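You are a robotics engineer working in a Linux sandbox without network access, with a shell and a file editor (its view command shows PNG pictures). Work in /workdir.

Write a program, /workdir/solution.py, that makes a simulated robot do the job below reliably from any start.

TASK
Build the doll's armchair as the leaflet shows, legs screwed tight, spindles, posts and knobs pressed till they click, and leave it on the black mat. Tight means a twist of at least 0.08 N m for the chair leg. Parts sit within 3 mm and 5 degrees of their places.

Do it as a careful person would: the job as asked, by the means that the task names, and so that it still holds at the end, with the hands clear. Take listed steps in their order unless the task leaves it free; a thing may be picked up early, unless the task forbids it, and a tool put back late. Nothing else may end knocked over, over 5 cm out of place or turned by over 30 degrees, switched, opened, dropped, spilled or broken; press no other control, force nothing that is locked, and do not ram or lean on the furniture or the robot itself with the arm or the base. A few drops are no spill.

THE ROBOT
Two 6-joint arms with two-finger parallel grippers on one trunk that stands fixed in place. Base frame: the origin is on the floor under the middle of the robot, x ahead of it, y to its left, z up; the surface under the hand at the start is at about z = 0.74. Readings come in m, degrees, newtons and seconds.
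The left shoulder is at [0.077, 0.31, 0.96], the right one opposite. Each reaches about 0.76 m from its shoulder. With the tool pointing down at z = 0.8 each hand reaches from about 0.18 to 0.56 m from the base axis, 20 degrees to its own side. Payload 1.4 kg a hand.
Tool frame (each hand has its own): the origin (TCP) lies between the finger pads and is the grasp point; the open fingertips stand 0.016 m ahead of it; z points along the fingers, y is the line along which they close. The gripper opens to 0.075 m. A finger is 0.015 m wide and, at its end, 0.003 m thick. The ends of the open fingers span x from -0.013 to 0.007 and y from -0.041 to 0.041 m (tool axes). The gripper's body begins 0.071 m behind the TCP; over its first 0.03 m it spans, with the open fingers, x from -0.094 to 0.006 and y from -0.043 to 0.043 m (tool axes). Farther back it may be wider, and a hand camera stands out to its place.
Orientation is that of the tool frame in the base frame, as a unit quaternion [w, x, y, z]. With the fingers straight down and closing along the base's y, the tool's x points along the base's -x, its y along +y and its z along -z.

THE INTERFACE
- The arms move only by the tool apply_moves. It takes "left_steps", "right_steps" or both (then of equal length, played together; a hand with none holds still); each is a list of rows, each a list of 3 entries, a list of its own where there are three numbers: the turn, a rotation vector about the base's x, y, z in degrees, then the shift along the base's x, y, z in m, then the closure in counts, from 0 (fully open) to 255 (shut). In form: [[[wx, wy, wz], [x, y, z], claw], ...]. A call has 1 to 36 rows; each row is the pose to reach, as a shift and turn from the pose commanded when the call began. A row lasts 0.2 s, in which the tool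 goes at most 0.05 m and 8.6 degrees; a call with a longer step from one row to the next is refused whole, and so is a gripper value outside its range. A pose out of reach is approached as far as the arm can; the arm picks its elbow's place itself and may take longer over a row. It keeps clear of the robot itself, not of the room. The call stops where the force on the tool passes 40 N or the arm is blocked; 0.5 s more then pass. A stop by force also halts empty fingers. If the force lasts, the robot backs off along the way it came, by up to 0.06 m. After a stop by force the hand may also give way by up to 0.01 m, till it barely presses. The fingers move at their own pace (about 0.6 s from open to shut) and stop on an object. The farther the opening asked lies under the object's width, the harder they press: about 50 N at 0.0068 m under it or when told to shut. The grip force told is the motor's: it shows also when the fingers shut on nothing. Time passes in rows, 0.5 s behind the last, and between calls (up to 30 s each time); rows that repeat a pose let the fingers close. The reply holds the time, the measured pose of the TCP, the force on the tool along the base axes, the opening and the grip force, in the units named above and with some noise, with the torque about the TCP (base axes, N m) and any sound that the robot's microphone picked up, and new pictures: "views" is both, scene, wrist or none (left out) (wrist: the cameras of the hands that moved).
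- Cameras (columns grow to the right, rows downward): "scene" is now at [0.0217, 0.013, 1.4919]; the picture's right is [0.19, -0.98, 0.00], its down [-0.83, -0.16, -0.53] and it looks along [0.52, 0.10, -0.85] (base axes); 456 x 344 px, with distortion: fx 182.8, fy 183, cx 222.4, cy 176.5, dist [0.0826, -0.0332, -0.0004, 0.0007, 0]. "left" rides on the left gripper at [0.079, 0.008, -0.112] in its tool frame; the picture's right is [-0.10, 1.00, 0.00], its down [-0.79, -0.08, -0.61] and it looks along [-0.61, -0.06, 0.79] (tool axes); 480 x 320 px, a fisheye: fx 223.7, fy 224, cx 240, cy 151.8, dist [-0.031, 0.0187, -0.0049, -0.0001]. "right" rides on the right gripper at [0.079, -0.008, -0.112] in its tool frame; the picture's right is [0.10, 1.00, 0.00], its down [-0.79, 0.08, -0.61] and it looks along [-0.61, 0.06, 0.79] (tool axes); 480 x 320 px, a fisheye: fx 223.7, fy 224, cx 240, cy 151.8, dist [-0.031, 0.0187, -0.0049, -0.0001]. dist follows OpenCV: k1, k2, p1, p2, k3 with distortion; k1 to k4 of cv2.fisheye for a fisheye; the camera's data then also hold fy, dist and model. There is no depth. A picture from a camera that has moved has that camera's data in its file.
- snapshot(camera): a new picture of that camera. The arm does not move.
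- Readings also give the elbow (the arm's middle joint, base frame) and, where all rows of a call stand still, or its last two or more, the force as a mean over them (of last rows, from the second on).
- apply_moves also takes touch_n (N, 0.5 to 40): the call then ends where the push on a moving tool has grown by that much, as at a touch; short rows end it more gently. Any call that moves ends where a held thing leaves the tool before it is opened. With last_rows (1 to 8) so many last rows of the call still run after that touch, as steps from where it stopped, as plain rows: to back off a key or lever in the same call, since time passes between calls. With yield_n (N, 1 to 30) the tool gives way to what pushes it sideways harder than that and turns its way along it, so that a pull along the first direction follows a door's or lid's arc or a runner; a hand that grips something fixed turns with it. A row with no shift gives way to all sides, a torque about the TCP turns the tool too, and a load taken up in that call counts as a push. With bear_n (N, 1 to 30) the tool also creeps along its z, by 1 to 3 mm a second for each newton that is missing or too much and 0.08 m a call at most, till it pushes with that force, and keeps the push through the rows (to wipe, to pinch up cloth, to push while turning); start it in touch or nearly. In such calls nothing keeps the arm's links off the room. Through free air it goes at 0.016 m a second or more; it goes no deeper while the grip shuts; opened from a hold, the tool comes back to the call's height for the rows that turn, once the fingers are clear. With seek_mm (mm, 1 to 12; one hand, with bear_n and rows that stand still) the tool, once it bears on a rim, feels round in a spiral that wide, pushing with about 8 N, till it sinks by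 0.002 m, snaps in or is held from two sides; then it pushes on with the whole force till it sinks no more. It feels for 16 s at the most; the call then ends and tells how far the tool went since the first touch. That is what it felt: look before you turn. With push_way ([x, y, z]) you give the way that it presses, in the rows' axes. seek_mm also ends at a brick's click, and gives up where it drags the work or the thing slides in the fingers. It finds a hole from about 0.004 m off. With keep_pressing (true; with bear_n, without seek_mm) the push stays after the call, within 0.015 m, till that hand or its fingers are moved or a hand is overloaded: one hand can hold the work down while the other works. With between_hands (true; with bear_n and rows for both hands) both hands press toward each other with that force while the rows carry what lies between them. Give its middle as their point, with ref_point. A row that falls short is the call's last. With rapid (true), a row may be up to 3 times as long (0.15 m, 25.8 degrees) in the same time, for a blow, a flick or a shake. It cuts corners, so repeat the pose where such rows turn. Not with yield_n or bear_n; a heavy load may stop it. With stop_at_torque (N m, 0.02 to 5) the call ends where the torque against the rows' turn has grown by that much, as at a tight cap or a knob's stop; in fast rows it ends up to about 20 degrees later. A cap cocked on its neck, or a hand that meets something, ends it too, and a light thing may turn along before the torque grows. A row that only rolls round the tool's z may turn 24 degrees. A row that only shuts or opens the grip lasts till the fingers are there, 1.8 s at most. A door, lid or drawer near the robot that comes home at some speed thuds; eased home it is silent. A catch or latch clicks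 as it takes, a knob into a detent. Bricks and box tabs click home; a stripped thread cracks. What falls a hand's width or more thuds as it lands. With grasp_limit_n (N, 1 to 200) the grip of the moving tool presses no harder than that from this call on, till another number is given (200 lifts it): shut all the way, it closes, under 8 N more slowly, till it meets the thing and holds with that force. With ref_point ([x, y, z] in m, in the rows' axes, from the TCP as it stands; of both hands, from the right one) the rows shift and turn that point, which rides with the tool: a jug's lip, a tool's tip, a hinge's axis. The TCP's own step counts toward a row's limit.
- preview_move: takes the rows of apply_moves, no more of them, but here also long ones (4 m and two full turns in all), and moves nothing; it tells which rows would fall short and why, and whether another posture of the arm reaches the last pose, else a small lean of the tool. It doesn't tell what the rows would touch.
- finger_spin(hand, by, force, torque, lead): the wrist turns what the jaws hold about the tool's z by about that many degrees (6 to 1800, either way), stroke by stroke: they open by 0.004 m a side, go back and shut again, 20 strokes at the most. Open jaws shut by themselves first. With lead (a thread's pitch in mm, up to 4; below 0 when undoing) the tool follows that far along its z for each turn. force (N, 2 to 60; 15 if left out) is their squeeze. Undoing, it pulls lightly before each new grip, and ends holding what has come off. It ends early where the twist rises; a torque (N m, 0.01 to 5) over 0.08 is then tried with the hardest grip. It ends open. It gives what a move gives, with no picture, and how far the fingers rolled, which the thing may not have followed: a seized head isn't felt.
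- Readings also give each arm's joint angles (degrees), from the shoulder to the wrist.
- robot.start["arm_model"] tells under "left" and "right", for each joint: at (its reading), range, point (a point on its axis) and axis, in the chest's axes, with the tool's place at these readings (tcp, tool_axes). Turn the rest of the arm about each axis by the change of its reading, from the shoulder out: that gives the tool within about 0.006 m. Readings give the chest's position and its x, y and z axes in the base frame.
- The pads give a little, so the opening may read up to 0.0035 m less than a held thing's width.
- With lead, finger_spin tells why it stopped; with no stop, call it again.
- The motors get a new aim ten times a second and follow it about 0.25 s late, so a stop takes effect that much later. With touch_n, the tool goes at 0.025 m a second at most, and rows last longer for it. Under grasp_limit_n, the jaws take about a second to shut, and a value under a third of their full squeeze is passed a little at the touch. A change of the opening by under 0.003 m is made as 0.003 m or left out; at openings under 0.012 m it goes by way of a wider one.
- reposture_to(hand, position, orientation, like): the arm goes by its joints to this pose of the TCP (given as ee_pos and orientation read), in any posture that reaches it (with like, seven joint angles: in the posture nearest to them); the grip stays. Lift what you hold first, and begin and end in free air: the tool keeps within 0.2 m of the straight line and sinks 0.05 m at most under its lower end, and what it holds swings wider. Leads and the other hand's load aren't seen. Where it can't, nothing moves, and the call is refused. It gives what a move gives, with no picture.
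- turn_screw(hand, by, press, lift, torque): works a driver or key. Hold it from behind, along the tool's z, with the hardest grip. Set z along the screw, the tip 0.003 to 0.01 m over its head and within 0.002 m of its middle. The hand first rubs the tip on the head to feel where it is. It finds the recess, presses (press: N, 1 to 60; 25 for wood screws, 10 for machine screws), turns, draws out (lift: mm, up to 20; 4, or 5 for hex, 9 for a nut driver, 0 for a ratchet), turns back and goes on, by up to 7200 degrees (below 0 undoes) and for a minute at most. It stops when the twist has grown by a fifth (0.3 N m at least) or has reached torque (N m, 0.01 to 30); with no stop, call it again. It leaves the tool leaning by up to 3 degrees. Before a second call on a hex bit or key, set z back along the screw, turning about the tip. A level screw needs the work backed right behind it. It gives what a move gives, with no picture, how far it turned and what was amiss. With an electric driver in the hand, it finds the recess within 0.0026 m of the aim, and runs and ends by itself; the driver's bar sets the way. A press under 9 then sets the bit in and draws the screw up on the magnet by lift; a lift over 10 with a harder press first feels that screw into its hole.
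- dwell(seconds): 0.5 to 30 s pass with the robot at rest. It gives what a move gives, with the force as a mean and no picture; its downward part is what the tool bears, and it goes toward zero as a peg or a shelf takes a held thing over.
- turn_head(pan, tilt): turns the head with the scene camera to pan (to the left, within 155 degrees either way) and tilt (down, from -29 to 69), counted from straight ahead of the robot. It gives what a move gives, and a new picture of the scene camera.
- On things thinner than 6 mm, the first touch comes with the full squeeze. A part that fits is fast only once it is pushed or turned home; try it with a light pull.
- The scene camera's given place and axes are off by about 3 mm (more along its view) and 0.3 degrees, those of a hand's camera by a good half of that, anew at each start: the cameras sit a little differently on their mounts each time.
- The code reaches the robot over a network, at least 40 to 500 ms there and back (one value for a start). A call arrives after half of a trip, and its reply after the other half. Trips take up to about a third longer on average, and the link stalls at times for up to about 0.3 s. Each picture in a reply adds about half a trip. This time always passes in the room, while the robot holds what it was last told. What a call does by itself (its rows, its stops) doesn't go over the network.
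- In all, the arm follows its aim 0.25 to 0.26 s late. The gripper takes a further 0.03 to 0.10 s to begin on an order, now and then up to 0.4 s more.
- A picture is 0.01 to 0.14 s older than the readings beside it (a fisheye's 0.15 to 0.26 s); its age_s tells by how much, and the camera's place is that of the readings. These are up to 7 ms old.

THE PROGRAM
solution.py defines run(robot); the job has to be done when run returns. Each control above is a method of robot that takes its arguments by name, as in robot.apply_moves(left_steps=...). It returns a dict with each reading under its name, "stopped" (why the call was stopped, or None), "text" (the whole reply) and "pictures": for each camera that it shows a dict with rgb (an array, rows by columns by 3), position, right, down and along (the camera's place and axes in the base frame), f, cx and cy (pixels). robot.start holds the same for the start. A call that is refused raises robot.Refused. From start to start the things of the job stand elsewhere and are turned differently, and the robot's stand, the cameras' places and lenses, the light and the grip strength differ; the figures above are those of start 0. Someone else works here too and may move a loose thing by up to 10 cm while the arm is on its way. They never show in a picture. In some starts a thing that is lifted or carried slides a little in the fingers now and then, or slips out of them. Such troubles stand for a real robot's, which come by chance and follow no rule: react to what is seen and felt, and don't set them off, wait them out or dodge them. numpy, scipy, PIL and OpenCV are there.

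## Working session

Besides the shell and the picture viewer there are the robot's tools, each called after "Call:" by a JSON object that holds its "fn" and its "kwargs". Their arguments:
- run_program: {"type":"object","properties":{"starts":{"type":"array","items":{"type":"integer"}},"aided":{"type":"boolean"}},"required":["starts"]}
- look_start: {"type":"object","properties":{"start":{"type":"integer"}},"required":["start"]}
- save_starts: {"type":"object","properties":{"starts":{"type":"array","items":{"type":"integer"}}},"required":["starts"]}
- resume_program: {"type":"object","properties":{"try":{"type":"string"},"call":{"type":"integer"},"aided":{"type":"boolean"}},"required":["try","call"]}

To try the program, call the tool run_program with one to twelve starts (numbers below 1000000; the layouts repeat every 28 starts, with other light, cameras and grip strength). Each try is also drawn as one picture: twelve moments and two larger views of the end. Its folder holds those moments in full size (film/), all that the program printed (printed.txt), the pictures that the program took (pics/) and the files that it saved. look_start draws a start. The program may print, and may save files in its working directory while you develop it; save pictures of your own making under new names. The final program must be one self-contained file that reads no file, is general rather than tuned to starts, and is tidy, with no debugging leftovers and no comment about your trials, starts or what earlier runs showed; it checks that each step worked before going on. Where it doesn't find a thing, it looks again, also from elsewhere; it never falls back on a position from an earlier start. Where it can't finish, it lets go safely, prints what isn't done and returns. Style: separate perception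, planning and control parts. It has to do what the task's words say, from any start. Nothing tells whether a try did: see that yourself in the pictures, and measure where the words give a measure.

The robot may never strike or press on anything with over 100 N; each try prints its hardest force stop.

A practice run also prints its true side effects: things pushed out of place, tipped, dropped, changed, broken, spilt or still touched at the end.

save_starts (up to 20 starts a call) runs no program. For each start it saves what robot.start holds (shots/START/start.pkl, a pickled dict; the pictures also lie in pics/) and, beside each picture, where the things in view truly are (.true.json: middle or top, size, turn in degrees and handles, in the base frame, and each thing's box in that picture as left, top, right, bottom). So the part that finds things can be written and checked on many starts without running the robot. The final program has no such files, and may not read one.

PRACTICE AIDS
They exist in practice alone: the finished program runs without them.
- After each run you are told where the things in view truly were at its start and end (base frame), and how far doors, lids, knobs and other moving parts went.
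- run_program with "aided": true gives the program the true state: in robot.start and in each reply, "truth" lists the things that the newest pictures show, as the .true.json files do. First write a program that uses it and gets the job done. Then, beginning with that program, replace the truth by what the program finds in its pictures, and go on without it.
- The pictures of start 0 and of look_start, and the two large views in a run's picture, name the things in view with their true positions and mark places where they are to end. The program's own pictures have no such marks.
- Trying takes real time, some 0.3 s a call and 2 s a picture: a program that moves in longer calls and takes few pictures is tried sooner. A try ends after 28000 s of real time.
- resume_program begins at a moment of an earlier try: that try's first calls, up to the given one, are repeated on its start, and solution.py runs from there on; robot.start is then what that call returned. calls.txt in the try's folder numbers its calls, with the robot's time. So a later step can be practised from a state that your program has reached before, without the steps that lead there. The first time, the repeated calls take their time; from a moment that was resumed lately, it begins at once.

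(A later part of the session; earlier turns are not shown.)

```bash
cd /workdir && cat src/e_planning.py src/g_control.py tools/dbg.py tools/build.sh
```

```text
# ======================================================================================
# Planning: clearances and routes.
# ======================================================================================

ROUTE_MARGIN = 0.015
JOINT_LEVERS = vec(0.45, 0.45, 0.35, 0.28, 0.22, 0.12)


class Stuck(Exception):
    """A step cannot be done, or did not work."""


def clearance(probes, obstacles, enough=0.03):
    """For each set of balls in a stack, the least distance to any obstacle; what is beyond enough is not told apart."""
    least = np.full(len(probes), enough)
    if not probes.size:
        return least
    middles = (probes[..., :3].min(1) + probes[..., :3].max(1)) / 2
    radii = (np.linalg.norm(probes[..., :3] - middles[:, None], axis=-1) + probes[..., 3]).max(1)
    for thing in obstacles:
        near = np.flatnonzero(thing.clearance(middles) < radii + enough)
        if len(near):
            least[near] = np.minimum(least[near], (thing.clearance(probes[near, :, :3]) - probes[near, :, 3]).min(1))
    return least


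class Space:
    """The room that one hand has to move in, at some opening and with what it holds."""

    def __init__(self, world, hand, width=None, ignoring=(), alone=False):
        self.hand = hand
        width = hand.width if width is None else width
        load = world.assembly(hand.held) if hand.held else []
        others = [] if alone else world.other(hand).things
        self.obstacles = [thing for thing in world.surroundings() + others if thing not in load and thing not in ignoring]
        self.obstacles.remove(world.bench)
        self.obstacles.append(Thing("neighbours", NEIGHBOURS, np.eye(4), parent=world.station))
        fingers = [carry_probes(shift(y=sign * width / 2), finger.probes) for sign, finger in hand.fingers.items()]
        self.groups = [np.vstack(fingers), hand.housing.probes, hand.camera_case.probes]
        self.groups += [carry_probes(inverse(hand.T) @ part.T, part.probes) for part in load]
        for group in self.groups[:3]:
            group[:, 3] += 0.03 * np.maximum(np.linalg.norm(group[:, :3], axis=1) - 0.02, 0)
        self.error = hand.error_at(hand.q)

    def clearance(self, q, tools=None):
        """The clearance at each of a stack of joint vectors."""
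        frames = self.hand.linkage.links(q)
        tools = frames[-1] @ self.error if tools is None else tools
        stacks = [carry_probes(tools, group) for group in self.groups]
        stacks += [carry_probes(frames[joint] @ place, link.probes[:-16:6]) for link, (joint, place, _) in zip(self.hand.links[1:], LINKS[1:])]
        return np.min([clearance(stack, self.obstacles) for stack in stacks], axis=0)

    def clearance_at(self, tools):
        """The clearance at each of a stack of true tool poses; negative where the arm cannot get there."""
        q = self.hand.rough_joints(tools)
        return np.where(leeway(q) > 1, self.clearance(np.nan_to_num(q), tools), -1.0)

    def passes(self, a, b, room_a, room_b):
        """Whether the straight way between two joint vectors is free. Near its ends it may be as tight as they are."""
        span = length(np.radians(b - a) * JOINT_LEVERS)
        share = np.linspace(0, 1, int(span / 0.012) + 3)[1:-1]
        needed = np.minimum(ROUTE_MARGIN, np.minimum(room_a + 0.1 * span * share, room_b + 0.1 * span * (1 - share))) - 0.002
        return all((self.clearance(a + np.outer(share[i::3], b - a)) > needed[i::3]).all() for i in range(min(3, len(share))))

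    def waypoints(self, start, goal, count):
        """Postures above and around the straight way."""
        random = np.random.default_rng(count)
        share = np.clip(random.uniform(-0.3, 1.3, (count, 1)), 0, 1)
        tools = self.hand.linkage.tool(start + share * (goal - start) + random.normal(0, 1, (count, 6)) * count / 25)
        tools[:, :3, 3] += random.uniform((-0.1, -0.06, 0), (0.03, 0.06, 0.3), (count, 3)) * random.uniform(0.2, 1, (count, 1))
        q = self.hand.linkage.joints(tools)
        q[:, 3:] = np.clip(q[:, 3:], JOINT_LIMITS[3:, 0] + 6, JOINT_LIMITS[3:, 1] - 6)
        return q[leeway(q) > 4]

    def route(self, goal):
        """Joint vectors that lead to the goal on free straight ways."""
        ends = np.array([self.hand.q, goal])
        end_room = self.clearance(ends)
        if self.passes(*ends, *end_room):
            return [goal]
        for count in (100, 400):
            vias = self.waypoints(*ends, count)
            room = self.clearance(vias)
            nodes, room = np.vstack([ends, vias[room > ROUTE_MARGIN]]), np.r_[end_room, room[room > ROUTE_MARGIN]]
            cost = np.linalg.norm(np.radians(nodes[:, None] - nodes) * JOINT_LEVERS, axis=-1) + 0.02
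            cost += 0.5 * (np.maximum(1.0 - origin(self.hand.linkage.tool(nodes))[:, 2], 0) + 4 * (0.03 - room))
            cost[0, 1], free = np.inf, set()
            for _ in range(count // 2):
                way = cheapest_way(cost, 0, 1)
                if way is None:
                    break
                for a, b in zip(way, way[1:]):
                    if (a, b) not in free and not self.passes(nodes[a], nodes[b], room[a], room[b]):
                        cost[a, b] = np.inf
                        cost[:, b] += 0.03 * (b != 1)
                        cost[a] += 0.03 * (a != 0)
                        break
                    free.add((a, b))
                else:
                    return list(nodes[way[1:]])
        raise Stuck(f"no free way for the {self.hand.side} hand")


def cheapest_way(cost, start, goal):
    total, before = dijkstra(np.where(np.isfinite(cost), cost, 0), indices=start, return_predecessors=True)
    if not np.isfinite(total[goal]):
        return None
    way = [goal]
    while way[0] != start:
        way.insert(0, before[way[0]])
    return way


# ======================================================================================
# Control: driving soft joints with friction to true poses.
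# ======================================================================================

STIFFNESS = np.radians(vec(80, 80, 80, 10, 10, 10))
FRICTION = vec(0.35, 0.55, 0.75, 0.65, 0.6, 0.55)
FULL_OPENING = 0.075


def claw_for(width):
    return int(np.interp(width, (0, 0.019, 0.0461, FULL_OPENING), (255, 190, 100, 0)))


def wind_up(linkage, q, force, point):
    """How many degrees the joints must be aimed past their place to exert a force at a point given in the tool's axes."""
    lever = linkage.tool(q)[:3, :3] @ point
    return linkage.jacobian(q).T @ np.r_[np.cross(lever, force), force] / STIFFNESS


class Servo:
    """Keeps track of what one arm was told, and aims its joints past their places by what friction takes."""

    def __init__(self, hand):
        self.hand, self.aim, self.claw = hand, hand.q.copy(), 0
        self.bias, self.friction = np.zeros(6), FRICTION.copy()
        self.sure = False
        self.push = None

    def load(self, q):
        """The wind-up for the force that the hand is to exert."""
        return np.zeros(6) if self.push is None else wind_up(self.hand.linkage, q, *self.push)

    def aims(self, path):
        """Joint aims for a path of joint vectors."""
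        q, lag, out = self.hand.q, self.aim - self.hand.q - self.load(self.hand.q), []
        for step in path:
            lag = np.clip(lag + 5 * (step - q), self.bias - self.friction, self.bias + self.friction)
            out.append(step + lag + self.load(step))
            q = step
        return out

    def correction(self, goal, joints):
        """An aim that brings the chosen joints to the goal and leaves the others stuck."""
        q = self.hand.q
        way = np.sign(goal - q) * joints
        lag = self.aim - q - self.load(q) - self.bias
        lag = np.where(way == 0, lag, way * np.maximum(way * lag, 0.8 * self.friction))
        return q + (goal - q) * joints + lag + self.bias + self.load(q)

    def learn(self, way):
        """After a free move: how far the joints that moved this way stayed behind their aims."""
        lag = self.aim - self.hand.q - self.load(self.hand.q)
        miss = (lag - self.bias - way * self.friction) * np.abs(way)
        if not self.sure:
            self.aim = self.aim - miss
            self.sure = bool(np.abs(way).sum() >= 4)
        elif np.abs(miss).max() < 2:
            self.bias += 0.15 * miss
            self.friction = np.clip(self.friction + 0.08 * miss * way, 0.5 * FRICTION, 2 * FRICTION)

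    def forget(self):
        """The robot changed the aim by itself."""
        self.aim, self.sure = self.hand.q + self.bias + self.load(self.hand.q), False

    def rows(self, aims):
        """Rows for as many of these aims as one call takes, and the aims that are left."""
        base = last = self.hand.linkage.tool(self.aim)
        aims, rows = [np.clip(aim, JOINT_LIMITS[:, 0] + 0.5, JOINT_LIMITS[:, 1] - 0.5) for aim in aims], []
        while aims and len(rows) < 36:
            T = self.hand.linkage.tool(aims[0])
            rotvec = rotvec_of(T[:3, :3] @ base[:3, :3].T)
            if length(rotvec) > 120:
                break
            if gap(last, T)[0] > 0.048 or length(rotvec - (rows[-1][0] if rows else 0)) > 8.4:
                aims.insert(0, (self.aim + aims[0]) / 2)
                continue
            rows.append([rotvec.tolist(), (origin(T) - origin(base)).tolist(), self.claw])
            self.aim, last = aims.pop(0), T
        return rows, aims


def paced(start, corners, step):
    """Joint vectors along straight ways through the corners, about step metres apart, easing in and out."""
    corners = np.vstack([start, *corners])
    spans = np.maximum(np.linalg.norm(np.radians(np.diff(corners, axis=0)) * JOINT_LEVERS, axis=1), 1e-6)
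    marks = np.r_[0, np.cumsum(spans)]
    count = max(2, math.ceil(marks[-1] / step) + 2)
    lengths = np.minimum(1, np.minimum(np.arange(count) + 1, count - np.arange(count)) / 3)
    along = np.cumsum(lengths) / lengths.sum() * marks[-1]
    return list(np.stack([np.interp(along, marks, column) for column in corners.T], 1))


class Rig:
    """The robot's controls, in terms of true poses."""

    def __init__(self, robot, world):
        self.robot, self.world = robot, world
        self.servos = {hand: Servo(hand) for hand in world.hands}
        self.heard = ""

    def call(self, control, **arguments):
        reply = getattr(self.robot, control)(**arguments)
        if "left_ee_pos" in reply:
            for hand in self.world.hands:
                hand.read(reply)
        self.heard += reply["text"]
        return reply

    def play(self, hand, aims, **options):
        """Send joint aims. Tells why the robot stopped, if it did."""
        servo = self.servos[hand]
        while aims:
            rows, aims = servo.rows(aims)
            reply = self.call("apply_moves", **{hand.side + "_steps": rows}, **options)
            if reply["stopped"]:
                servo.forget()
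                return reply["stopped"]
        return None

    def sweep(self, hand, corners, step, free=True):
        path, servo = paced(hand.q, corners, step), self.servos[hand]
        stopped = self.play(hand, servo.aims(path))
        if free and not stopped:
            last = path[-1] - path[max(len(path) - 4, 0)]
            servo.learn(np.sign(last) * (np.abs(last) > 0.5))
        return stopped

    def glide(self, hand, *poses, step=0.012, free=True):
        """Move the tool on straight lines through these poses."""
        corners, last = [], hand.T
        for T in poses:
            distance, angle = gap(last, T)
            count = int(max(distance / 0.015, angle / 5)) + 1
            corners += [hand.joints_for(blend(last, T, (i + 1) / count)) for i in range(count)]
            last = T
        if leeway(np.array(corners)).min() < -1:
            raise Stuck(f"a straight move is out of the {hand.side} hand's reach")
        return self.sweep(hand, corners, step, free)

    def travel(self, hand, T, step=0.04):
        """Take the tool to a pose by a free way."""
        goal = hand.joints_for(T)
        if leeway(goal) < 0:
            raise Stuck(f"a pose is out of the {hand.side} hand's reach")
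        stopped = self.sweep(hand, Space(self.world, hand).route(goal), step)
        if not stopped and length(np.radians(goal - hand.q) * JOINT_LEVERS) > 0.012:
            stopped = self.sweep(hand, [goal], step)
        return stopped

    def settle(self, hand, T, points=((0, 0, 0.01),), within=0.0006, slack=0.002, tries=5):
        """Nudge the joints until points of the tool are level with where this pose has them, and about as high."""
        servo = self.servos[hand]
        for _ in range(tries):
            miss = carry(T, points) - carry(hand.T, points)
            if np.abs(miss[:, :2]).max() < within and np.abs(miss[:, 2]).max() < slack and gap(T, hand.T)[1] < 1.0:
                return True
            goal = hand.joints_for(T)
            if leeway(goal) < 0:
                return False
            joints = np.abs(np.radians(goal - hand.q)) * JOINT_LEVERS > within / 3
            if self.play(hand, [servo.correction(goal, joints)] * 2):
                return False
        return False

    def set_opening(self, hand, width, **options):
        servo = self.servos[hand]
        servo.claw = claw_for(width)
        return self.play(hand, [servo.aim] * 2, **options)

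    def pictures(self, *cameras):
        return {name: self.call("snapshot", camera=name)["pictures"][name] for name in cameras}

# ---------------------------------------------------------------- development hooks
import pickle, time, io, base64, os, sys, traceback
np.set_printoptions(precision=4, suppress=True, linewidth=220)
DBG = dict(n=0, t0=time.time(), log=[], looks=0, t=0.0)
def mm(v, d=1): return (np.asarray(v) * 1e3).round(d)
def tw(T): t = twist_of(T); return f"r{np.degrees(t[:3]).round(2)} t{mm(t[3:])}"
def say(*a): print(f"[{DBG['n']} {DBG['t']:.0f}s w{time.time()-DBG['t0']:.0f}]", *a, flush=True)
STANDARD = ('time_s', 'left_', 'right_', 'chest', 'head pan', 'left joints', 'right joints')
_call = Rig.call
def call(self, control, **kw):
    DBG['n'] += 1
    r = _call(self, control, **kw)
    DBG['t'] = r.get('time_s', DBG['t']); DBG['reply'] = r
    extra = [l for l in r['text'].split('\n') if l and not l.startswith(STANDARD) and control != 'snapshot']
    if extra: say(control, ' | '.join(extra))
    if control != 'snapshot':
        DBG['log'].append((DBG['n'], control, kw, {k: v for k, v in r.items() if k not in ('pictures', 'text')},
            {h.side: (s.aim.copy(), h.q.copy(), s.load(h.q), s.sure) for h, s in self.servos.items()}))
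    return r
Rig.call = call
def overlay(o, sc=2):
    v = o.view; im = (255 * (v.rgb[..., ::-1] / 255.) ** 0.75).astype(np.uint8)
    im = cv2.resize(im, None, fx=sc, fy=sc, interpolation=cv2.INTER_CUBIC)
    if len(o.pixels):
        m, e = o.edges(2); good = np.minimum(2 * m * (np.abs(e) < 1), 1).max(1)
        for u, g in zip(o.pixels, good):
            c = tuple(np.round((u + .5) * sc - .5).astype(int)); cv2.circle(im, c, 1, (0, 255, 255) if g > 0.5 else (255, 0, 255), -1)
    return np.ascontiguousarray(im[::-1, ::-1]) if v.fisheye else im[:640, :]
class _P(pickle.Pickler):
    def persistent_id(s, o):
        if isinstance(o, list) and id(o) in _SH: return ('shapes', _SH[id(o)])
        if isinstance(o, type) and globals().get(o.__name__) is o and o.__module__ == Frame.__module__: return ('class', o.__name__)
        if o is DBG.get('robot') and o is not None: return ('robot', '')
class _U(pickle.Unpickler):
    def persistent_load(s, p): return _SHN[p[1]] if p[0] == 'shapes' else globals()[p[1]] if p[0] == 'class' else DBG.get('robot')
_SHN = dict(SHAPES, MAT=MAT, BENCH=BENCH, BORDER=BENCH_BORDER, LEAFLET=LEAFLET, PEDESTAL=PEDESTAL, F1=FINGERS[1], F2=FINGERS[-1], HOUSING=HOUSING, CAMERA=CAMERA, **{f'L{i}': l[2] for i, l in enumerate(LINKS)})
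_SH = {id(v): k for k, v in _SHN.items()}
def dumps(o): f = io.BytesIO(); _P(f).dump(o); return f.getvalue()
def loads(b): return _U(io.BytesIO(b)).load()
def checkpoint(o, label):
    os.makedirs('ck', exist_ok=True); open(f"ck/{DBG['n']:04d}.pkl", 'wb').write(dumps((DBG['n'], o))); say('CHECKPOINT', label)
_update = World.update
def update(self, pictures, subjects=(), *a, **k):
    os.makedirs('look', exist_ok=True); name = f"look/{DBG['n']:04d}"
    open(name + '.pkl', 'wb').write(dumps((self, pictures, subjects)))
    fr = self.hands + list(subjects); before = [f.local for f in fr]
    outs = _update(self, pictures, subjects, *a, **k)
    say('look', '+'.join(pictures), ' '.join('%.2f/%d' % o.support() for o in outs), *[f"| {getattr(f,'name',None) or f.side[0]} {tw(inverse(b)@f.local)}" for f, b in zip(fr, before) if b is not f.local])
    cv2.imwrite(name + '.jpg', np.hstack([overlay(o) for o in outs]))
    return outs
World.update = update
def status(rig, h, T=None):
    s = rig.servos[h]
    say(h.side, origin(h.T).round(4), 'q', h.q.round(0), 'lag', (s.aim - h.q - s.load(h.q)).round(1), 'F', h.force.round(1), 'M', h.torque, 'w', mm(h.width), '' if T is None else f"miss {mm(origin(h.T)-origin(T))} {rotvec_of(h.T[:3,:3]@T[:3,:3].T).round(1)}")
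def develop(robot, fresh, body):
    DBG['robot'] = robot
    try:
        if STATE:
            DBG['n'], o = loads(base64.b64decode(STATE))
        else:
            o = fresh(robot)
        body(o)
    except Exception:
        traceback.print_exc(file=sys.stdout)
    finally:
        pickle.dump(DBG['log'], open('log.pkl', 'wb')); say('END')
#!/bin/bash
# build.sh [experiment.py [checkpoint.pkl]]
cd /workdir
if [ -z "$1" ]; then cat src/*.py > solution.py; else
{ cat src/*.py tools/dbg.py; if [ -n "$2" ]; then echo "STATE='$(base64 -w0 $2)'"; else echo "STATE=None"; fi; cat $1; } > solution.py; fi
python3 -m py_compile solution.py && echo built
```

```bash
cd /workdir && git add -A src tools >/dev/null 2>&1; git commit -qm "base layers" 2>&1 | tail -1; cat exp1.py; cat tools/lib.py tools/draw.py tools/mont.py tools/crop.py; ls runs; ls runs/006_start3 runs/006_start3/look runs/006_start3/pics | head -100
```

```text
bash: line 58: git: command not found
def run(robot):
    b=Bot(robot)
    import os; print(os.getcwd(), os.listdir('.'))
    try:
        # leaflet
        for y in (0.16,0.08,0.0):
            for x,z,pitch in ((0.66,0.93,45),(0.61,0.85,45)):
                r=b.go('left',[x,y,z],Ry(-pitch)@DOWN,hold=2,views='wrist')
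        print(r['text'])
        b.go('left',[0.45,0.1,0.97],DOWN,hold=2,views='wrist')
        b.go('left',[0.45,0.0,0.85],DOWN,hold=2,views='wrist')
        b.go('left',[0.50,0.05,0.80],DOWN,hold=2,views='wrist')
        b.go('left',[0.42,0.17,0.80],DOWN,hold=2,views='wrist')
        b.go('left',[0.45,0.245,0.83],Ry(-30)@DOWN,hold=2,views='wrist')
        b.go('left',[0.40,0.44,0.83],DOWN,hold=2,views='wrist')
        b.go('left',[0.38,0.44,0.79],DOWN,hold=2,views='wrist')
        r=b.go('left',[0.30,0.44,0.95],DOWN,hold=2,views='both')
        print(r.get('truth'))
        b.go('right',[0.30,-0.1,0.95],DOWN,hold=2,views='wrist')
        b.go('right',[0.28,-0.08,0.81],DOWN,hold=2,views='wrist')
        b.go('right',[0.33,-0.15,0.86],Ry(-30)@DOWN,hold=2,views='wrist')
        b.go('right',[0.33,-0.25,0.86],Ry(-30)@DOWN,hold=2,views='wrist')
        b.go('right',[0.33,-0.25,0.98],Ry(-30)@DOWN,hold=2,views='wrist')
        b.go('right',[0.5,-0.25,0.98],Ry(-30)@DOWN,hold=2,views='wrist')
        b.go('right',[0.60,-0.08,0.98],Ry(-45)@DOWN,hold=2,views='wrist')
        b.go('right',[0.66,-0.08,0.93],Ry(-45)@DOWN,hold=2,views='wrist')
        b.go('right',[0.61,-0.08,0.85],Ry(-45)@DOWN,hold=2,views='wrist')
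        r=b.go('right',[0.50,-0.08,0.98],DOWN,hold=2,views='wrist')
        print(robot.preview_move(right_steps=[[[0,0,0],[0.5,0,0],0]])['text'])
        print(robot.dwell(seconds=1)['text'])
    finally:
        b.save()
import pickle,time,glob,sys,os,json
for f in sorted(glob.glob('/workdir/src/*.py')): exec(compile(open(f).read(),f,'exec'))
exec(open('/workdir/tools/draw.py').read())
np.set_printoptions(precision=4, suppress=True, linewidth=200)
def hand_pose(r,h): return pose(r[h+'_ee_pos'],Rotation.from_quat(np.roll(r[h+'_orientation'],-1)).as_matrix())
def rectify(v,o,ex,ey,xr,yr,res=0.00025,grid=0.01,label=''):
    xs=np.arange(xr[0],xr[1],res); ys=np.arange(yr[1],yr[0],-res)
    P=vec(o)+xs[None,:,None]*vec(ex)+ys[:,None,None]*vec(ey)
    im=cv2.remap(v.rgb,v.project(P).astype(np.float32),None,cv2.INTER_CUBIC)
    im=np.ascontiguousarray((255*(np.clip(im[...,::-1],0,255)/255.)**0.7).astype(np.uint8)); ov=im.copy()
    for x in np.arange(math.ceil(xr[0]/grid),xr[1]/grid)*grid:
        u=int(round((x-xr[0])/res)); cv2.line(ov,(u,0),(u,len(ys)),(255,255,255)); cv2.putText(im,'%.0f'%(x*1e3),(u-8,10),0,0.33,(0,255,255))
    for y in np.arange(math.ceil(yr[0]/grid),yr[1]/grid)*grid:
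        u=int(round((yr[1]-y)/res)); cv2.line(ov,(0,u),(len(xs),u),(255,255,255)); cv2.putText(im,'%.0f'%(y*1e3),(0,u+3),0,0.33,(0,255,255))
    cv2.putText(im,label,(30,25),0,0.45,(0,0,255))
    return cv2.addWeighted(im,0.8,ov,0.2,0)
def side(v,foot,zr,w=0.02,res=0.00025,label=''):
    d=vec(foot)-v.position; ex=unit(vec(d[1],-d[0],0)); return rectify(v,foot,ex,(0,0,1),(-w,w),zr,res,0.01,label)
from scipy.spatial import cKDTree
def calibrate(P,free,build,iters=6,sig=2.0,verbose=True):
    """P: dict of params (mm). build(P)-> list of (frames,sighting); frames persist between builds."""
    P0=dict(P)
    for it in range(iters):
        H=np.eye(len(free))/sig**2; g=np.array([(P0[k]-P[k])/sig**2 for k in free]); tot=[]
        base=build(P)
        for frames,s in base:
            if frames:
                saved=[f.doubt for f in frames]; 
                for f in frames:
                    if not hasattr(f,'d0'): f.d0=f.doubt
                    f.doubt=f.d0*(1 if it==0 else 0.4)
                fit(frames,[s],3)
        outs=[Outline(*s,pitch=3) for _,s in base]
        cols=[[] for _ in base]
        for k in free:
            Q=dict(P); Q[k]+=0.01
            for n,(frames,s) in enumerate(build(Q)):
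                o=outs[n]
                if not len(o.points): cols[n].append(np.zeros(0)); continue
                pts=np.vstack([carry(t.T,p) for t in s[1] for sh in t.shapes for p,_ in sh.outline(carry(inverse(t.T),s[0].position),3/s[0].focal[0])])
                d,j=cKDTree(pts).query(o.points)
                cols[n].append(np.where(d<5e-5,((s[0].project(pts[j])-o.pixels)*o.normals).sum(1)/0.01,0))
        for n,(frames,s) in enumerate(base):
            o=outs[n]
            if not len(o.points): continue
            m,e=o.edges(4); sg=max(0.6,1.8-0.4*it); w=m*np.exp(-.5*(e/sg)**2); w/=w.sum(1,keepdims=True)+.15
            W=w.sum(1); r=(w*e).sum(1)/(W+1e-9); Jp=np.array(cols[n]).T; tot.append((W.sum(),(W*r*r).sum(),len(W)))
            if frames:
                Jf=np.hstack([b@f.d0 for b,f in zip(o.jacobian(frames),frames)]); A=Jf.T@(Jf*W[:,None])+np.eye(Jf.shape[1]); B=Jf.T@(Jp*W[:,None])
                H+=Jp.T@(Jp*W[:,None])-B.T@np.linalg.solve(A,B); g+=Jp.T@(W*r)-B.T@np.linalg.solve(A,Jf.T@(W*r))
            else: H+=Jp.T@(Jp*W[:,None]); g+=Jp.T@(W*r)
        d=np.linalg.solve(H,g)
        for k,x in zip(free,d): P[k]+=x
        t=np.sum(tot,0); print(it,'share %.3f rms %.3f'%(t[0]/t[2],(t[1]/t[0])**.5))
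    sd=np.sqrt(np.diag(np.linalg.inv(H)))
    if verbose: print(', '.join('%s=%.2f(%.2f)'%(k,P[k],s) for k,s in zip(free,sd)))
    return outs
def draw(o,sc=2,up=True,gamma=0.75):
    v=o.view; im=(255*(v.rgb[...,::-1]/255.)**gamma).astype(np.uint8)
    im=cv2.resize(im,None,fx=sc,fy=sc,interpolation=cv2.INTER_CUBIC)
    if len(o.pixels):
        m,e=o.edges(2); good=np.minimum(2*m*(np.abs(e)<1),1).max(1)
        for u,g in zip(o.pixels,good):
            c=tuple(np.round((u+.5)*sc-.5).astype(int)); cv2.circle(im,c,1,(0,255,255) if g>0.5 else (255,0,255),-1)
    return np.ascontiguousarray(im[::-1,::-1]) if v.fisheye and up else im
def sheet(ims,path,cols=2):
    ims=list(ims)
    H=max(i.shape[0] for i in ims); W=max(i.shape[1] for i in ims)
    ims=[cv2.copyMakeBorder(i,0,H-i.shape[0],0,W-i.shape[1],0) for i in ims]
    while len(ims)%cols: ims.append(np.zeros_like(ims[0]))
    cv2.imwrite(path,np.vstack([np.hstack(ims[i:i+cols]) for i in range(0,len(ims),cols)]))
import sys,cv2,numpy as np,os
# mont.py out scale cols files...
out,sc,cols=sys.argv[1],float(sys.argv[2]),int(sys.argv[3])
ims=[]
for f in sys.argv[4:]:
    im=cv2.imread(f)
    if 'scene' not in f and im.shape[:2]==(320,480) and os.environ.get('ROT','1')=='1': im=im[::-1,::-1]
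    if os.environ.get('G'): im=(255*(im/255.)**float(os.environ['G'])).astype(np.uint8)
    im=cv2.resize(im,None,fx=sc,fy=sc,interpolation=cv2.INTER_CUBIC)
    cv2.putText(im,os.path.basename(f)[:-4],(4,14),0,0.5,(0,255,255),1); ims.append(im)
H=max(i.shape[0] for i in ims); W=max(i.shape[1] for i in ims)
ims=[cv2.copyMakeBorder(i,0,H-i.shape[0],0,W-i.shape[1],0) for i in ims]
while len(ims)%cols: ims.append(np.zeros_like(ims[0]))
cv2.imwrite(out,np.vstack([np.hstack(ims[i:i+cols]) for i in range(0,len(ims),cols)]))
import sys,cv2,numpy as np,os
# crop.py out scale cols file:x0,y0,x1,y1 ... (coordinates in the picture turned upright for hand cameras)
out,sc,cols=sys.argv[1],int(sys.argv[2]),int(sys.argv[3]); ims=[]
for a in sys.argv[4:]:
    f,b=a.split(':'); x0,y0,x1,y1=map(int,b.split(','))
    im=cv2.imread(f)
    if im.shape[:2]==(320,480): im=im[::-1,::-1]
    im=(255*(im/255.)**float(os.environ.get('G',0.75))).astype(np.uint8)
    im=cv2.resize(im[y0:y1,x0:x1],None,fx=sc,fy=sc,interpolation=cv2.INTER_CUBIC)
    for x in range((x0+9)//10*10,x1,10):
        cv2.line(im,(int((x-x0+.5)*sc),0),(int((x-x0+.5)*sc),6),(0,255,255)); 
        if x%20==0: cv2.putText(im,str(x),(int((x-x0)*sc)-10,18),0,0.35,(0,255,255),1)
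    for y in range((y0+9)//10*10,y1,10):
        cv2.line(im,(0,int((y-y0+.5)*sc)),(6,int((y-y0+.5)*sc)),(0,255,255)); 
        if y%20==0: cv2.putText(im,str(y),(8,int((y-y0)*sc)+6),0,0.35,(0,255,255),1)
    ims.append(im)
H=max(i.shape[0] for i in ims); W=max(i.shape[1] for i in ims)
ims=[cv2.copyMakeBorder(i,0,H-i.shape[0],0,W-i.shape[1],0) for i in ims]
while len(ims)%cols: ims.append(np.zeros_like(ims[0]))
cv2.imwrite(out,np.vstack([np.hstack(ims[i:i+cols]) for i in range(0,len(ims),cols)]))
002_start1
004_start0
005_start0
006_start0
006_start14
006_start3
006_start9
runs/006_start3:
calls.txt
ck
film
film.png
log.pkl
look
pics
printed.txt
solution.py

runs/006_start3/look:
0009.jpg
0009.pkl
0011.jpg
0011.pkl
0013.jpg
0013.pkl
0019.jpg
0019.pkl
0021.jpg
0021.pkl
0023.jpg
0023.pkl
0025.jpg
0025.pkl
0032.jpg
0032.pkl
0035.jpg
0035.pkl
0037.jpg
0037.pkl
0043.jpg
0043.pkl
0045.jpg
0045.pkl

runs/006_start3/pics:
000_left.json
000_left.png
000_right.json
000_right.png
000_scene.json
000_scene.png
004_scene.json
004_scene.png
005_left.json
005_left.png
008_left.json
008_left.png
012_left.json
012_left.png
014_left.json
014_left.png
016_left.json
016_left.png
023_left.json
023_left.png
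026_left.json
026_left.png
028_left.json
028_left.png
031_left.json
031_left.png
034_right.json
034_right.png
036_right.json
036_right.png
040_right.json
040_right.png
043_right.json
043_right.png
045_right.json
045_right.png
052_right.json
052_right.png
055_right.json
055_right.png
```

View /workdir/start0/pics/000_scene.png

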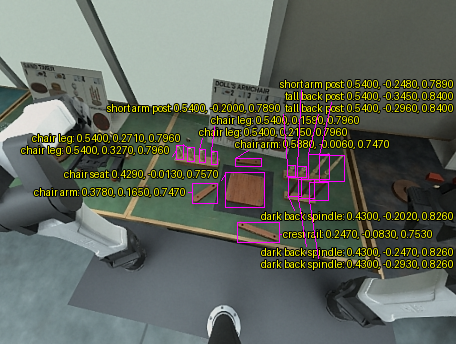

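```bash
cd /workdir && cat exp.py; cat runs/006_start3/printed.txt | cut -c1-200 | head -90; G=0.7 python3 tools/mont.py view/a.png 1 3 runs/006_start3/pics/{026,028,031}_left.png runs/006_start3/pics/{052,055}_right.png runs/006_start3/pics/023_left.png
```

```text
def fresh(robot):
    w=World(robot.start); return Rig(robot,w)
def body(rig):
    w=rig.world; L,R=w.hands
    for h in w.hands:
        s=h.linkage.sign
        rig.sweep(h,[h.joints_for(tool_pose((0.22,0.47*s,1.03),30*s,30))],0.04); status(rig,h)
    pic=rig.pictures('scene')['scene']; say('survey',w.survey(pic)); v=w.view('scene',pic)
    for p in [w.parts[i] for i in (0,1,2,3,4,5)]: say(p.name,w.spot(p,v),p.position.round(3))
    m=w.station.position
    for h in w.hands:
        s=h.linkage.sign
        for width in (0.075,0.025):
            if width<0.07: rig.set_opening(h,width)
            b=h.camera.local; o=w.calibrate(h,rig.pictures(h.side)[h.side]); say('mount',tw(inverse(b)@h.camera.local),o[0].support())
        rig.set_opening(h,0.075)
        for T in [tool_pose((m[0]-0.1,m[1]+0.15*s,0.97),-15*s,15),tool_pose((m[0]-0.08,m[1]+0.03*s,0.9),-30*s,25)]:
            rig.travel(h,T); status(rig,h,T); w.chair.doubt=widen(w.chair.doubt,RESTING)
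            w.update(rig.pictures(h.side),[w.chair])
            n=DBG['n']; ok=rig.settle(h,T); say('settled',ok,DBG['n']-n); status(rig,h,T)
            w.update(rig.pictures(h.side),[w.chair])
        for p in (w.parts[4:6] if h is L else w.parts[3:4]):
            if p.state!='loose': continue
            for lean,db in ((15,0),(40,30)):
                c=p.position; b=heading(c-h.linkage.foot)+db
                T=tool_pose(c,b,lean)@shift(0.01,0,-0.06)
                if Space(w,h).clearance_at(T[None])[0]<0.01: say('skip',p.name); continue
                rig.travel(h,T); status(rig,h,T); w.update(rig.pictures(h.side))
        rig.travel(h,tool_pose((0.22,0.47*s,1.03),30*s,30))
    checkpoint(rig,'surveyed')
def run(robot): develop(robot,fresh,body)
[1 3s w3] left [0.2205 0.4693 1.0288] q [ 51. -25. 115.  61. -10.  18.] lag [ 0.4 -0.6  0.8 -0.6 -0.6 -0.6] F [1.6 1.2 2.6] M [-0.03  0.08 -0.05] w 75.0 
[2 5s w6] right [ 0.2196 -0.4702  1.0294] q [-51. -24. 114.  62.  11. -18.] lag [-0.4 -0.6  0.8 -0.6  0.6  0.6] F [ 0.2 -2.5  2.1] M [-0.01  0.01  0.01] w 75.0 
[3 5s w8] survey True
[3 5s w9] seat True [ 0.42  -0.007  0.742]
[3 5s w10] arm True [0.386 0.298 0.74 ]
[3 5s w11] arm True [0.35  0.178 0.74 ]
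[3 5s w12] crest True [ 0.358 -0.372  0.74 ]
[3 5s w14] knob True [ 0.302 -0.053  0.748]
[3 5s w16] knob True [0.45  0.16  0.748]
[4 5s w26] mount r[-0.1   0.04  0.09] t[0.5 0.5 4.2] (0.9291563216461824, 128)
[6 13s w29] mount r[-0.08 -0.03  0.05] t[ 0.1 -0.4  0.5] (0.8596646053937889, 155)
[8 20s w36] left [0.3314 0.1345 0.9721] q [-31.   5. 100.  60.   4. -16.] lag [-0.3  0.3  0.  -0.8  0.4 -0.3] F [-1.5  2.2  0.2] M [-0.02  0.03 -0.07] w 74.7 miss [ 2.7 -1.2  2.1] [-0.1 -0.4  0.3]
[9 20s w38] look left 0.90/1046 | l r[ 1.84  3.56 -1.41] t[ 5.2  4.9 -0.6] | seat r[-0.02  0.    0.33] t[-0.7  0.1 -0. ]
[10 21s w39] settled True 1
[10 21s w39] left [0.329  0.1354 0.9692] q [-34.   5. 101.  57.   8. -16.] lag [-0.4 -1.2  1.3 -1.3  0.5 -0.4] F [ 2.9 -1.5  2. ] M [ 0.    0.05 -0.02] w 74.7 miss [ 0.3 -0.3 -0.8] [ 0.3  0.6 -0. ]
[11 21s w41] look left 0.90/1044 | l r[-0.03  0.12  0.1 ] t[ 0.5 -0.4  1.1] | seat r[-0.02  0.   -0.05] t[ 0. -0. -0.]
[12 24s w43] left [0.3475 0.0178 0.8997] q [-48.  18. 104.  32.  10. -14.] lag [-0.3  0.5  0.9 -1.3  0.3  0.4] F [-1.1  0.5  0.8] M [0.02 0.06 0.02] w 74.7 miss [-1.2  2.1 -0.3] [ 0.6  0.2 -0.1]
[13 24s w45] look left 0.93/927 | l r[-0.21  0.04  0.16] t[0.9 3.8 3. ] | seat r[-0.04  0.01 -0.02] t[-0.2  0.2 -0.1]
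[18 29s w52] settled False 5
[18 29s w52] left [0.3461 0.0182 0.8986] q [-48.  17. 103.  33.  10. -15.] lag [-0.2  0.5 -0.6 -0.2  0.2 -0.3] F [-1.6  2.9 -0.5] M [-0.02  0.02 -0.05] w 74.7 miss [-2.6  2.5 -1.4] [0.7 0.4 0. ]
[19 29s w53] look left 0.92/917 | l r[-0.07  0.11  0.11] t[ 0.6 -0.2  0.5] | seat r[-0.03 -0.   -0.03] t[ 0.  -0.1 -0. ]
[20 31s w55] left [ 0.2892 -0.0358  0.808 ] q [-58.  32. 103.  26.   3.  -1.] lag [-0.3  1.  -0.2 -0.7 -0.4  0.4] F [-1.6  2.   1.6] M [ 0.08 -0.02  0.11] w 74.7 miss [ 1.6 -4.   5. ] [-0.9 -0.4 -0.2]
[21 31s w57] look left 0.96/405 | l r[-0.04 -0.35 -0.23] t[ 0.7  2.4 -0.3]
[21 31s w57] skip knob
[22 34s w60] left [0.4255 0.1703 0.8017] q [-22.  31. 107.  24.   3.   0.] lag [ 0.4 -0.5  0.5 -0.7  0.  -0.4] F [ 3.1 -2.2 -1.5] M [ 0.02 -0.01 -0.07] w 74.7 miss [-1.3  2.2 -1.4] [ 0.7  0.  -0.6]
[23 34s w61] look left 0.86/863 | l r[ 0.62 -0.4   0.17] t[-3.2 -3.8  0.3]
[24 37s w64] left [0.4025 0.1532 0.7865] q [-33.  23. 133.  -8.  29. -35.] lag [-0.5 -0.4  0.6 -1.4  0.7 -0.3] F [ 1.5 -1.1 -0.2] M [ 0.01  0.1  -0.04] w 74.7 miss [-2.5  1.9 -0.7] [0.1 0.6 0.2]
[25 37s w66] look left 0.85/436 | l r[-1.36  1.5   0.55] t[4.3 1.  2.8]
[27 43s w74] mount r[-0.09  0.04  0.12] t[-0.9 -0.8  2.2] (0.9138519773786882, 128)
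[29 44s w78] mount r[-0.03  0.06 -0.01] t[-0.1 -0.3  0.4] (0.7850319803848281, 155)
[31 50s w84] right [ 0.3298 -0.1636  0.9717] q [ 27.   2. 104.  59.  -4.  11.] lag [ 0.   0.5 -0.4 -0.7 -0.1  0.5] F [-1.  -1.7 -0.4] M [0.03 0.04 0.06] w 75.0 miss [1.1 0.7 1.7] [-0.3 -0.5  0.1]
[32 50s w86] look right 0.91/1133 | r r[ 0.24 -3.21 -3.03] t[ 0.5  3.1 -5.8] | seat r[0.03 0.01 0.05] t[-0.1  0.1 -0.1]
[34 53s w89] settled True 2
[34 53s w89] right [ 0.3283 -0.1648  0.9701] q [ 25.   5. 102.  62.  -2.  13.] lag [-0.5 -0.7  0.9 -1.   0.8 -0.5] F [0.8 1.6 0.3] M [-0.04 -0.02 -0.03] w 75.0 miss [-0.4 -0.5  0.1] [-0.1  0.4 -0.1]
[35 53s w91] look right 0.92/1134 | r r[-0.04 -0.07 -0.37] t[0.2 1.  0.6] | seat r[0.03 0.01 0.04] t[-0.   0.  -0.1]
[36 55s w93] right [ 0.3479 -0.0448  0.8991] q [ 41.  17. 105.  37.  -4.  14.] lag [ 0.1  0.3  0.9 -1.   0.   0.3] F [ 0.2 -1.2  1.8] M [-0.01  0.06  0.07] w 75.0 miss [-0.8 -0.5 -0.9] [-0.6  0.1 -0.2
[37 55s w95] look right 0.91/954 | r r[0.06 0.09 0.07] t[0.8 1.  0.4] | seat r[0.   0.03 0.01] t[-0.1  0.1 -0.1]
[42 60s w101] settled False 5
[42 60s w101] right [ 0.3496 -0.0423  0.9017] q [ 41.  17. 105.  36.  -3.  13.] lag [ 0.1  0.4 -0.3 -0.6  0.4  0.5] F [-3.7 -4.2 -0.3] M [-0.09 -0.01  0.01] w 75.0 miss [0.9 2.  1.7] [ 0.4 -0.2  0.2]
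[43 60s w103] look right 0.91/902 | r r[ 0.22  0.03 -0.1 ] t[ 0.6 -0.   0. ] | seat r[ 0.01  0.01 -0.01] t[ 0.   0.  -0.1]
[44 66s w109] right [ 0.3321 -0.3653  0.7956] q [-15.  16. 132.  20.   1.   1.] lag [-0.6  0.6  0.6 -1.   0.8 -0. ] F [0.2 1.3 2.2] M [-0.08  0.02 -0.05] w 75.0 miss [-1.5  0.8  0.2] [-0.1  0.3  0.7]
[45 66s w111] look right 0.94/479 | r r[ 0.   -0.21 -0.13] t[ 2.4 -8.  -1.7]
[45 66s w111] skip crest
[46 69s w115] CHECKPOINT surveyed
[46 69s w115] END
```

View /workdir/view/a.png

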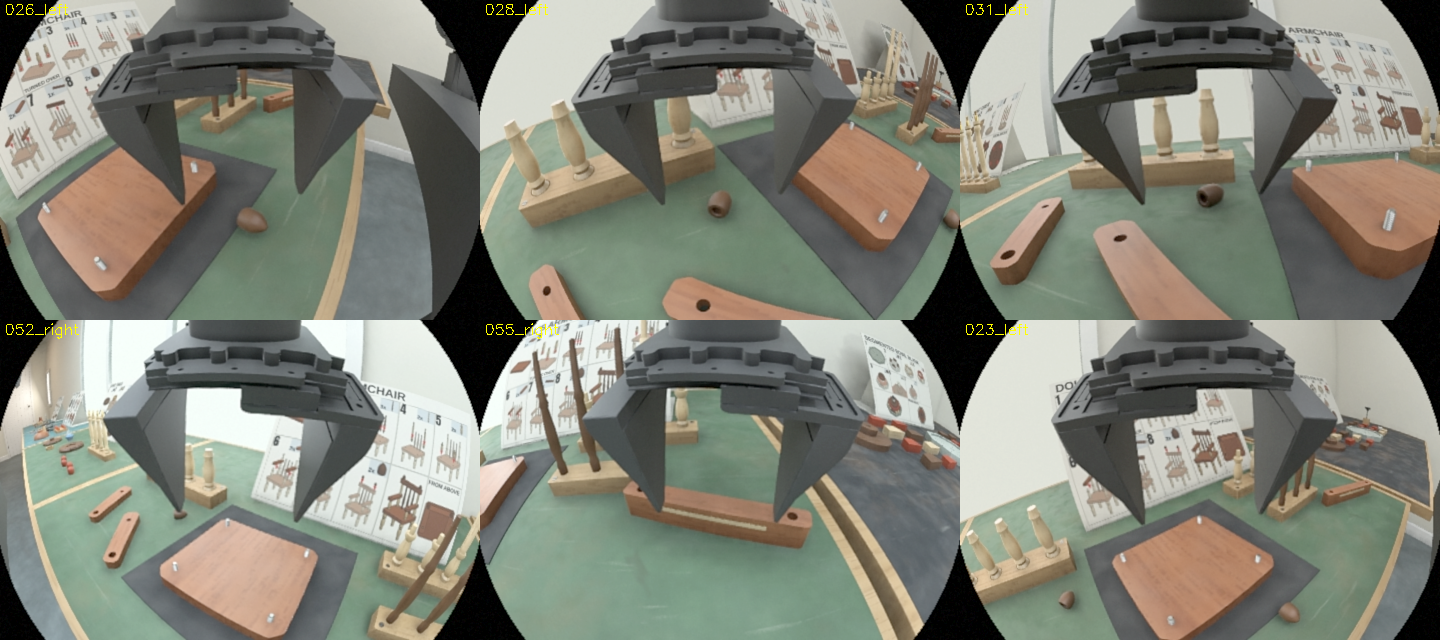

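```bash
cd /workdir && grep -h "knob" runs/006_start*/printed.txt | cut -c1-100; G=0.7 python3 tools/mont.py view/a.png 0.8 4 $(ls runs/006_start0/pics/*_left.png | tail -3) $(ls runs/006_start9/pics/*_left.png | tail -2) $(ls runs/006_start14/pics/*_left.png | tail -4)  $(ls runs/006_start0/pics/*_right.png | tail -1) $(ls runs/006_start9/pics/*_right.png | tail -1) $(ls runs/006_start14/pics/*_right.png | tail -1); python3 tools/crop.py view/b.png 8 3 runs/006_start3/pics/026_left.png:225,195,280,245 runs/006_start3/pics/028_left.png:212,180,267,230 runs/006_start3/pics/031_left.png:222,170,277,220
```

```text
[3 5s w15] knob True [0.361 0.435 0.748]
[3 5s w16] knob True [ 0.226 -0.141  0.748]
[24 40s w66] skip knob
[24 40s w66] skip knob
[3 5s w15] knob True [0.42  0.258 0.748]
[3 5s w16] knob True [0.47  0.293 0.748]
[3 5s w14] knob True [ 0.302 -0.053  0.748]
[3 5s w16] knob True [0.45  0.16  0.748]
[21 31s w57] skip knob
[3 5s w15] knob True [0.236 0.062 0.748]
[3 5s w16] knob True [0.291 0.261 0.748]
[19 30s w51] skip knob
[19 30s w51] skip knob
[19 30s w51] skip knob
[19 30s w51] skip knob
```

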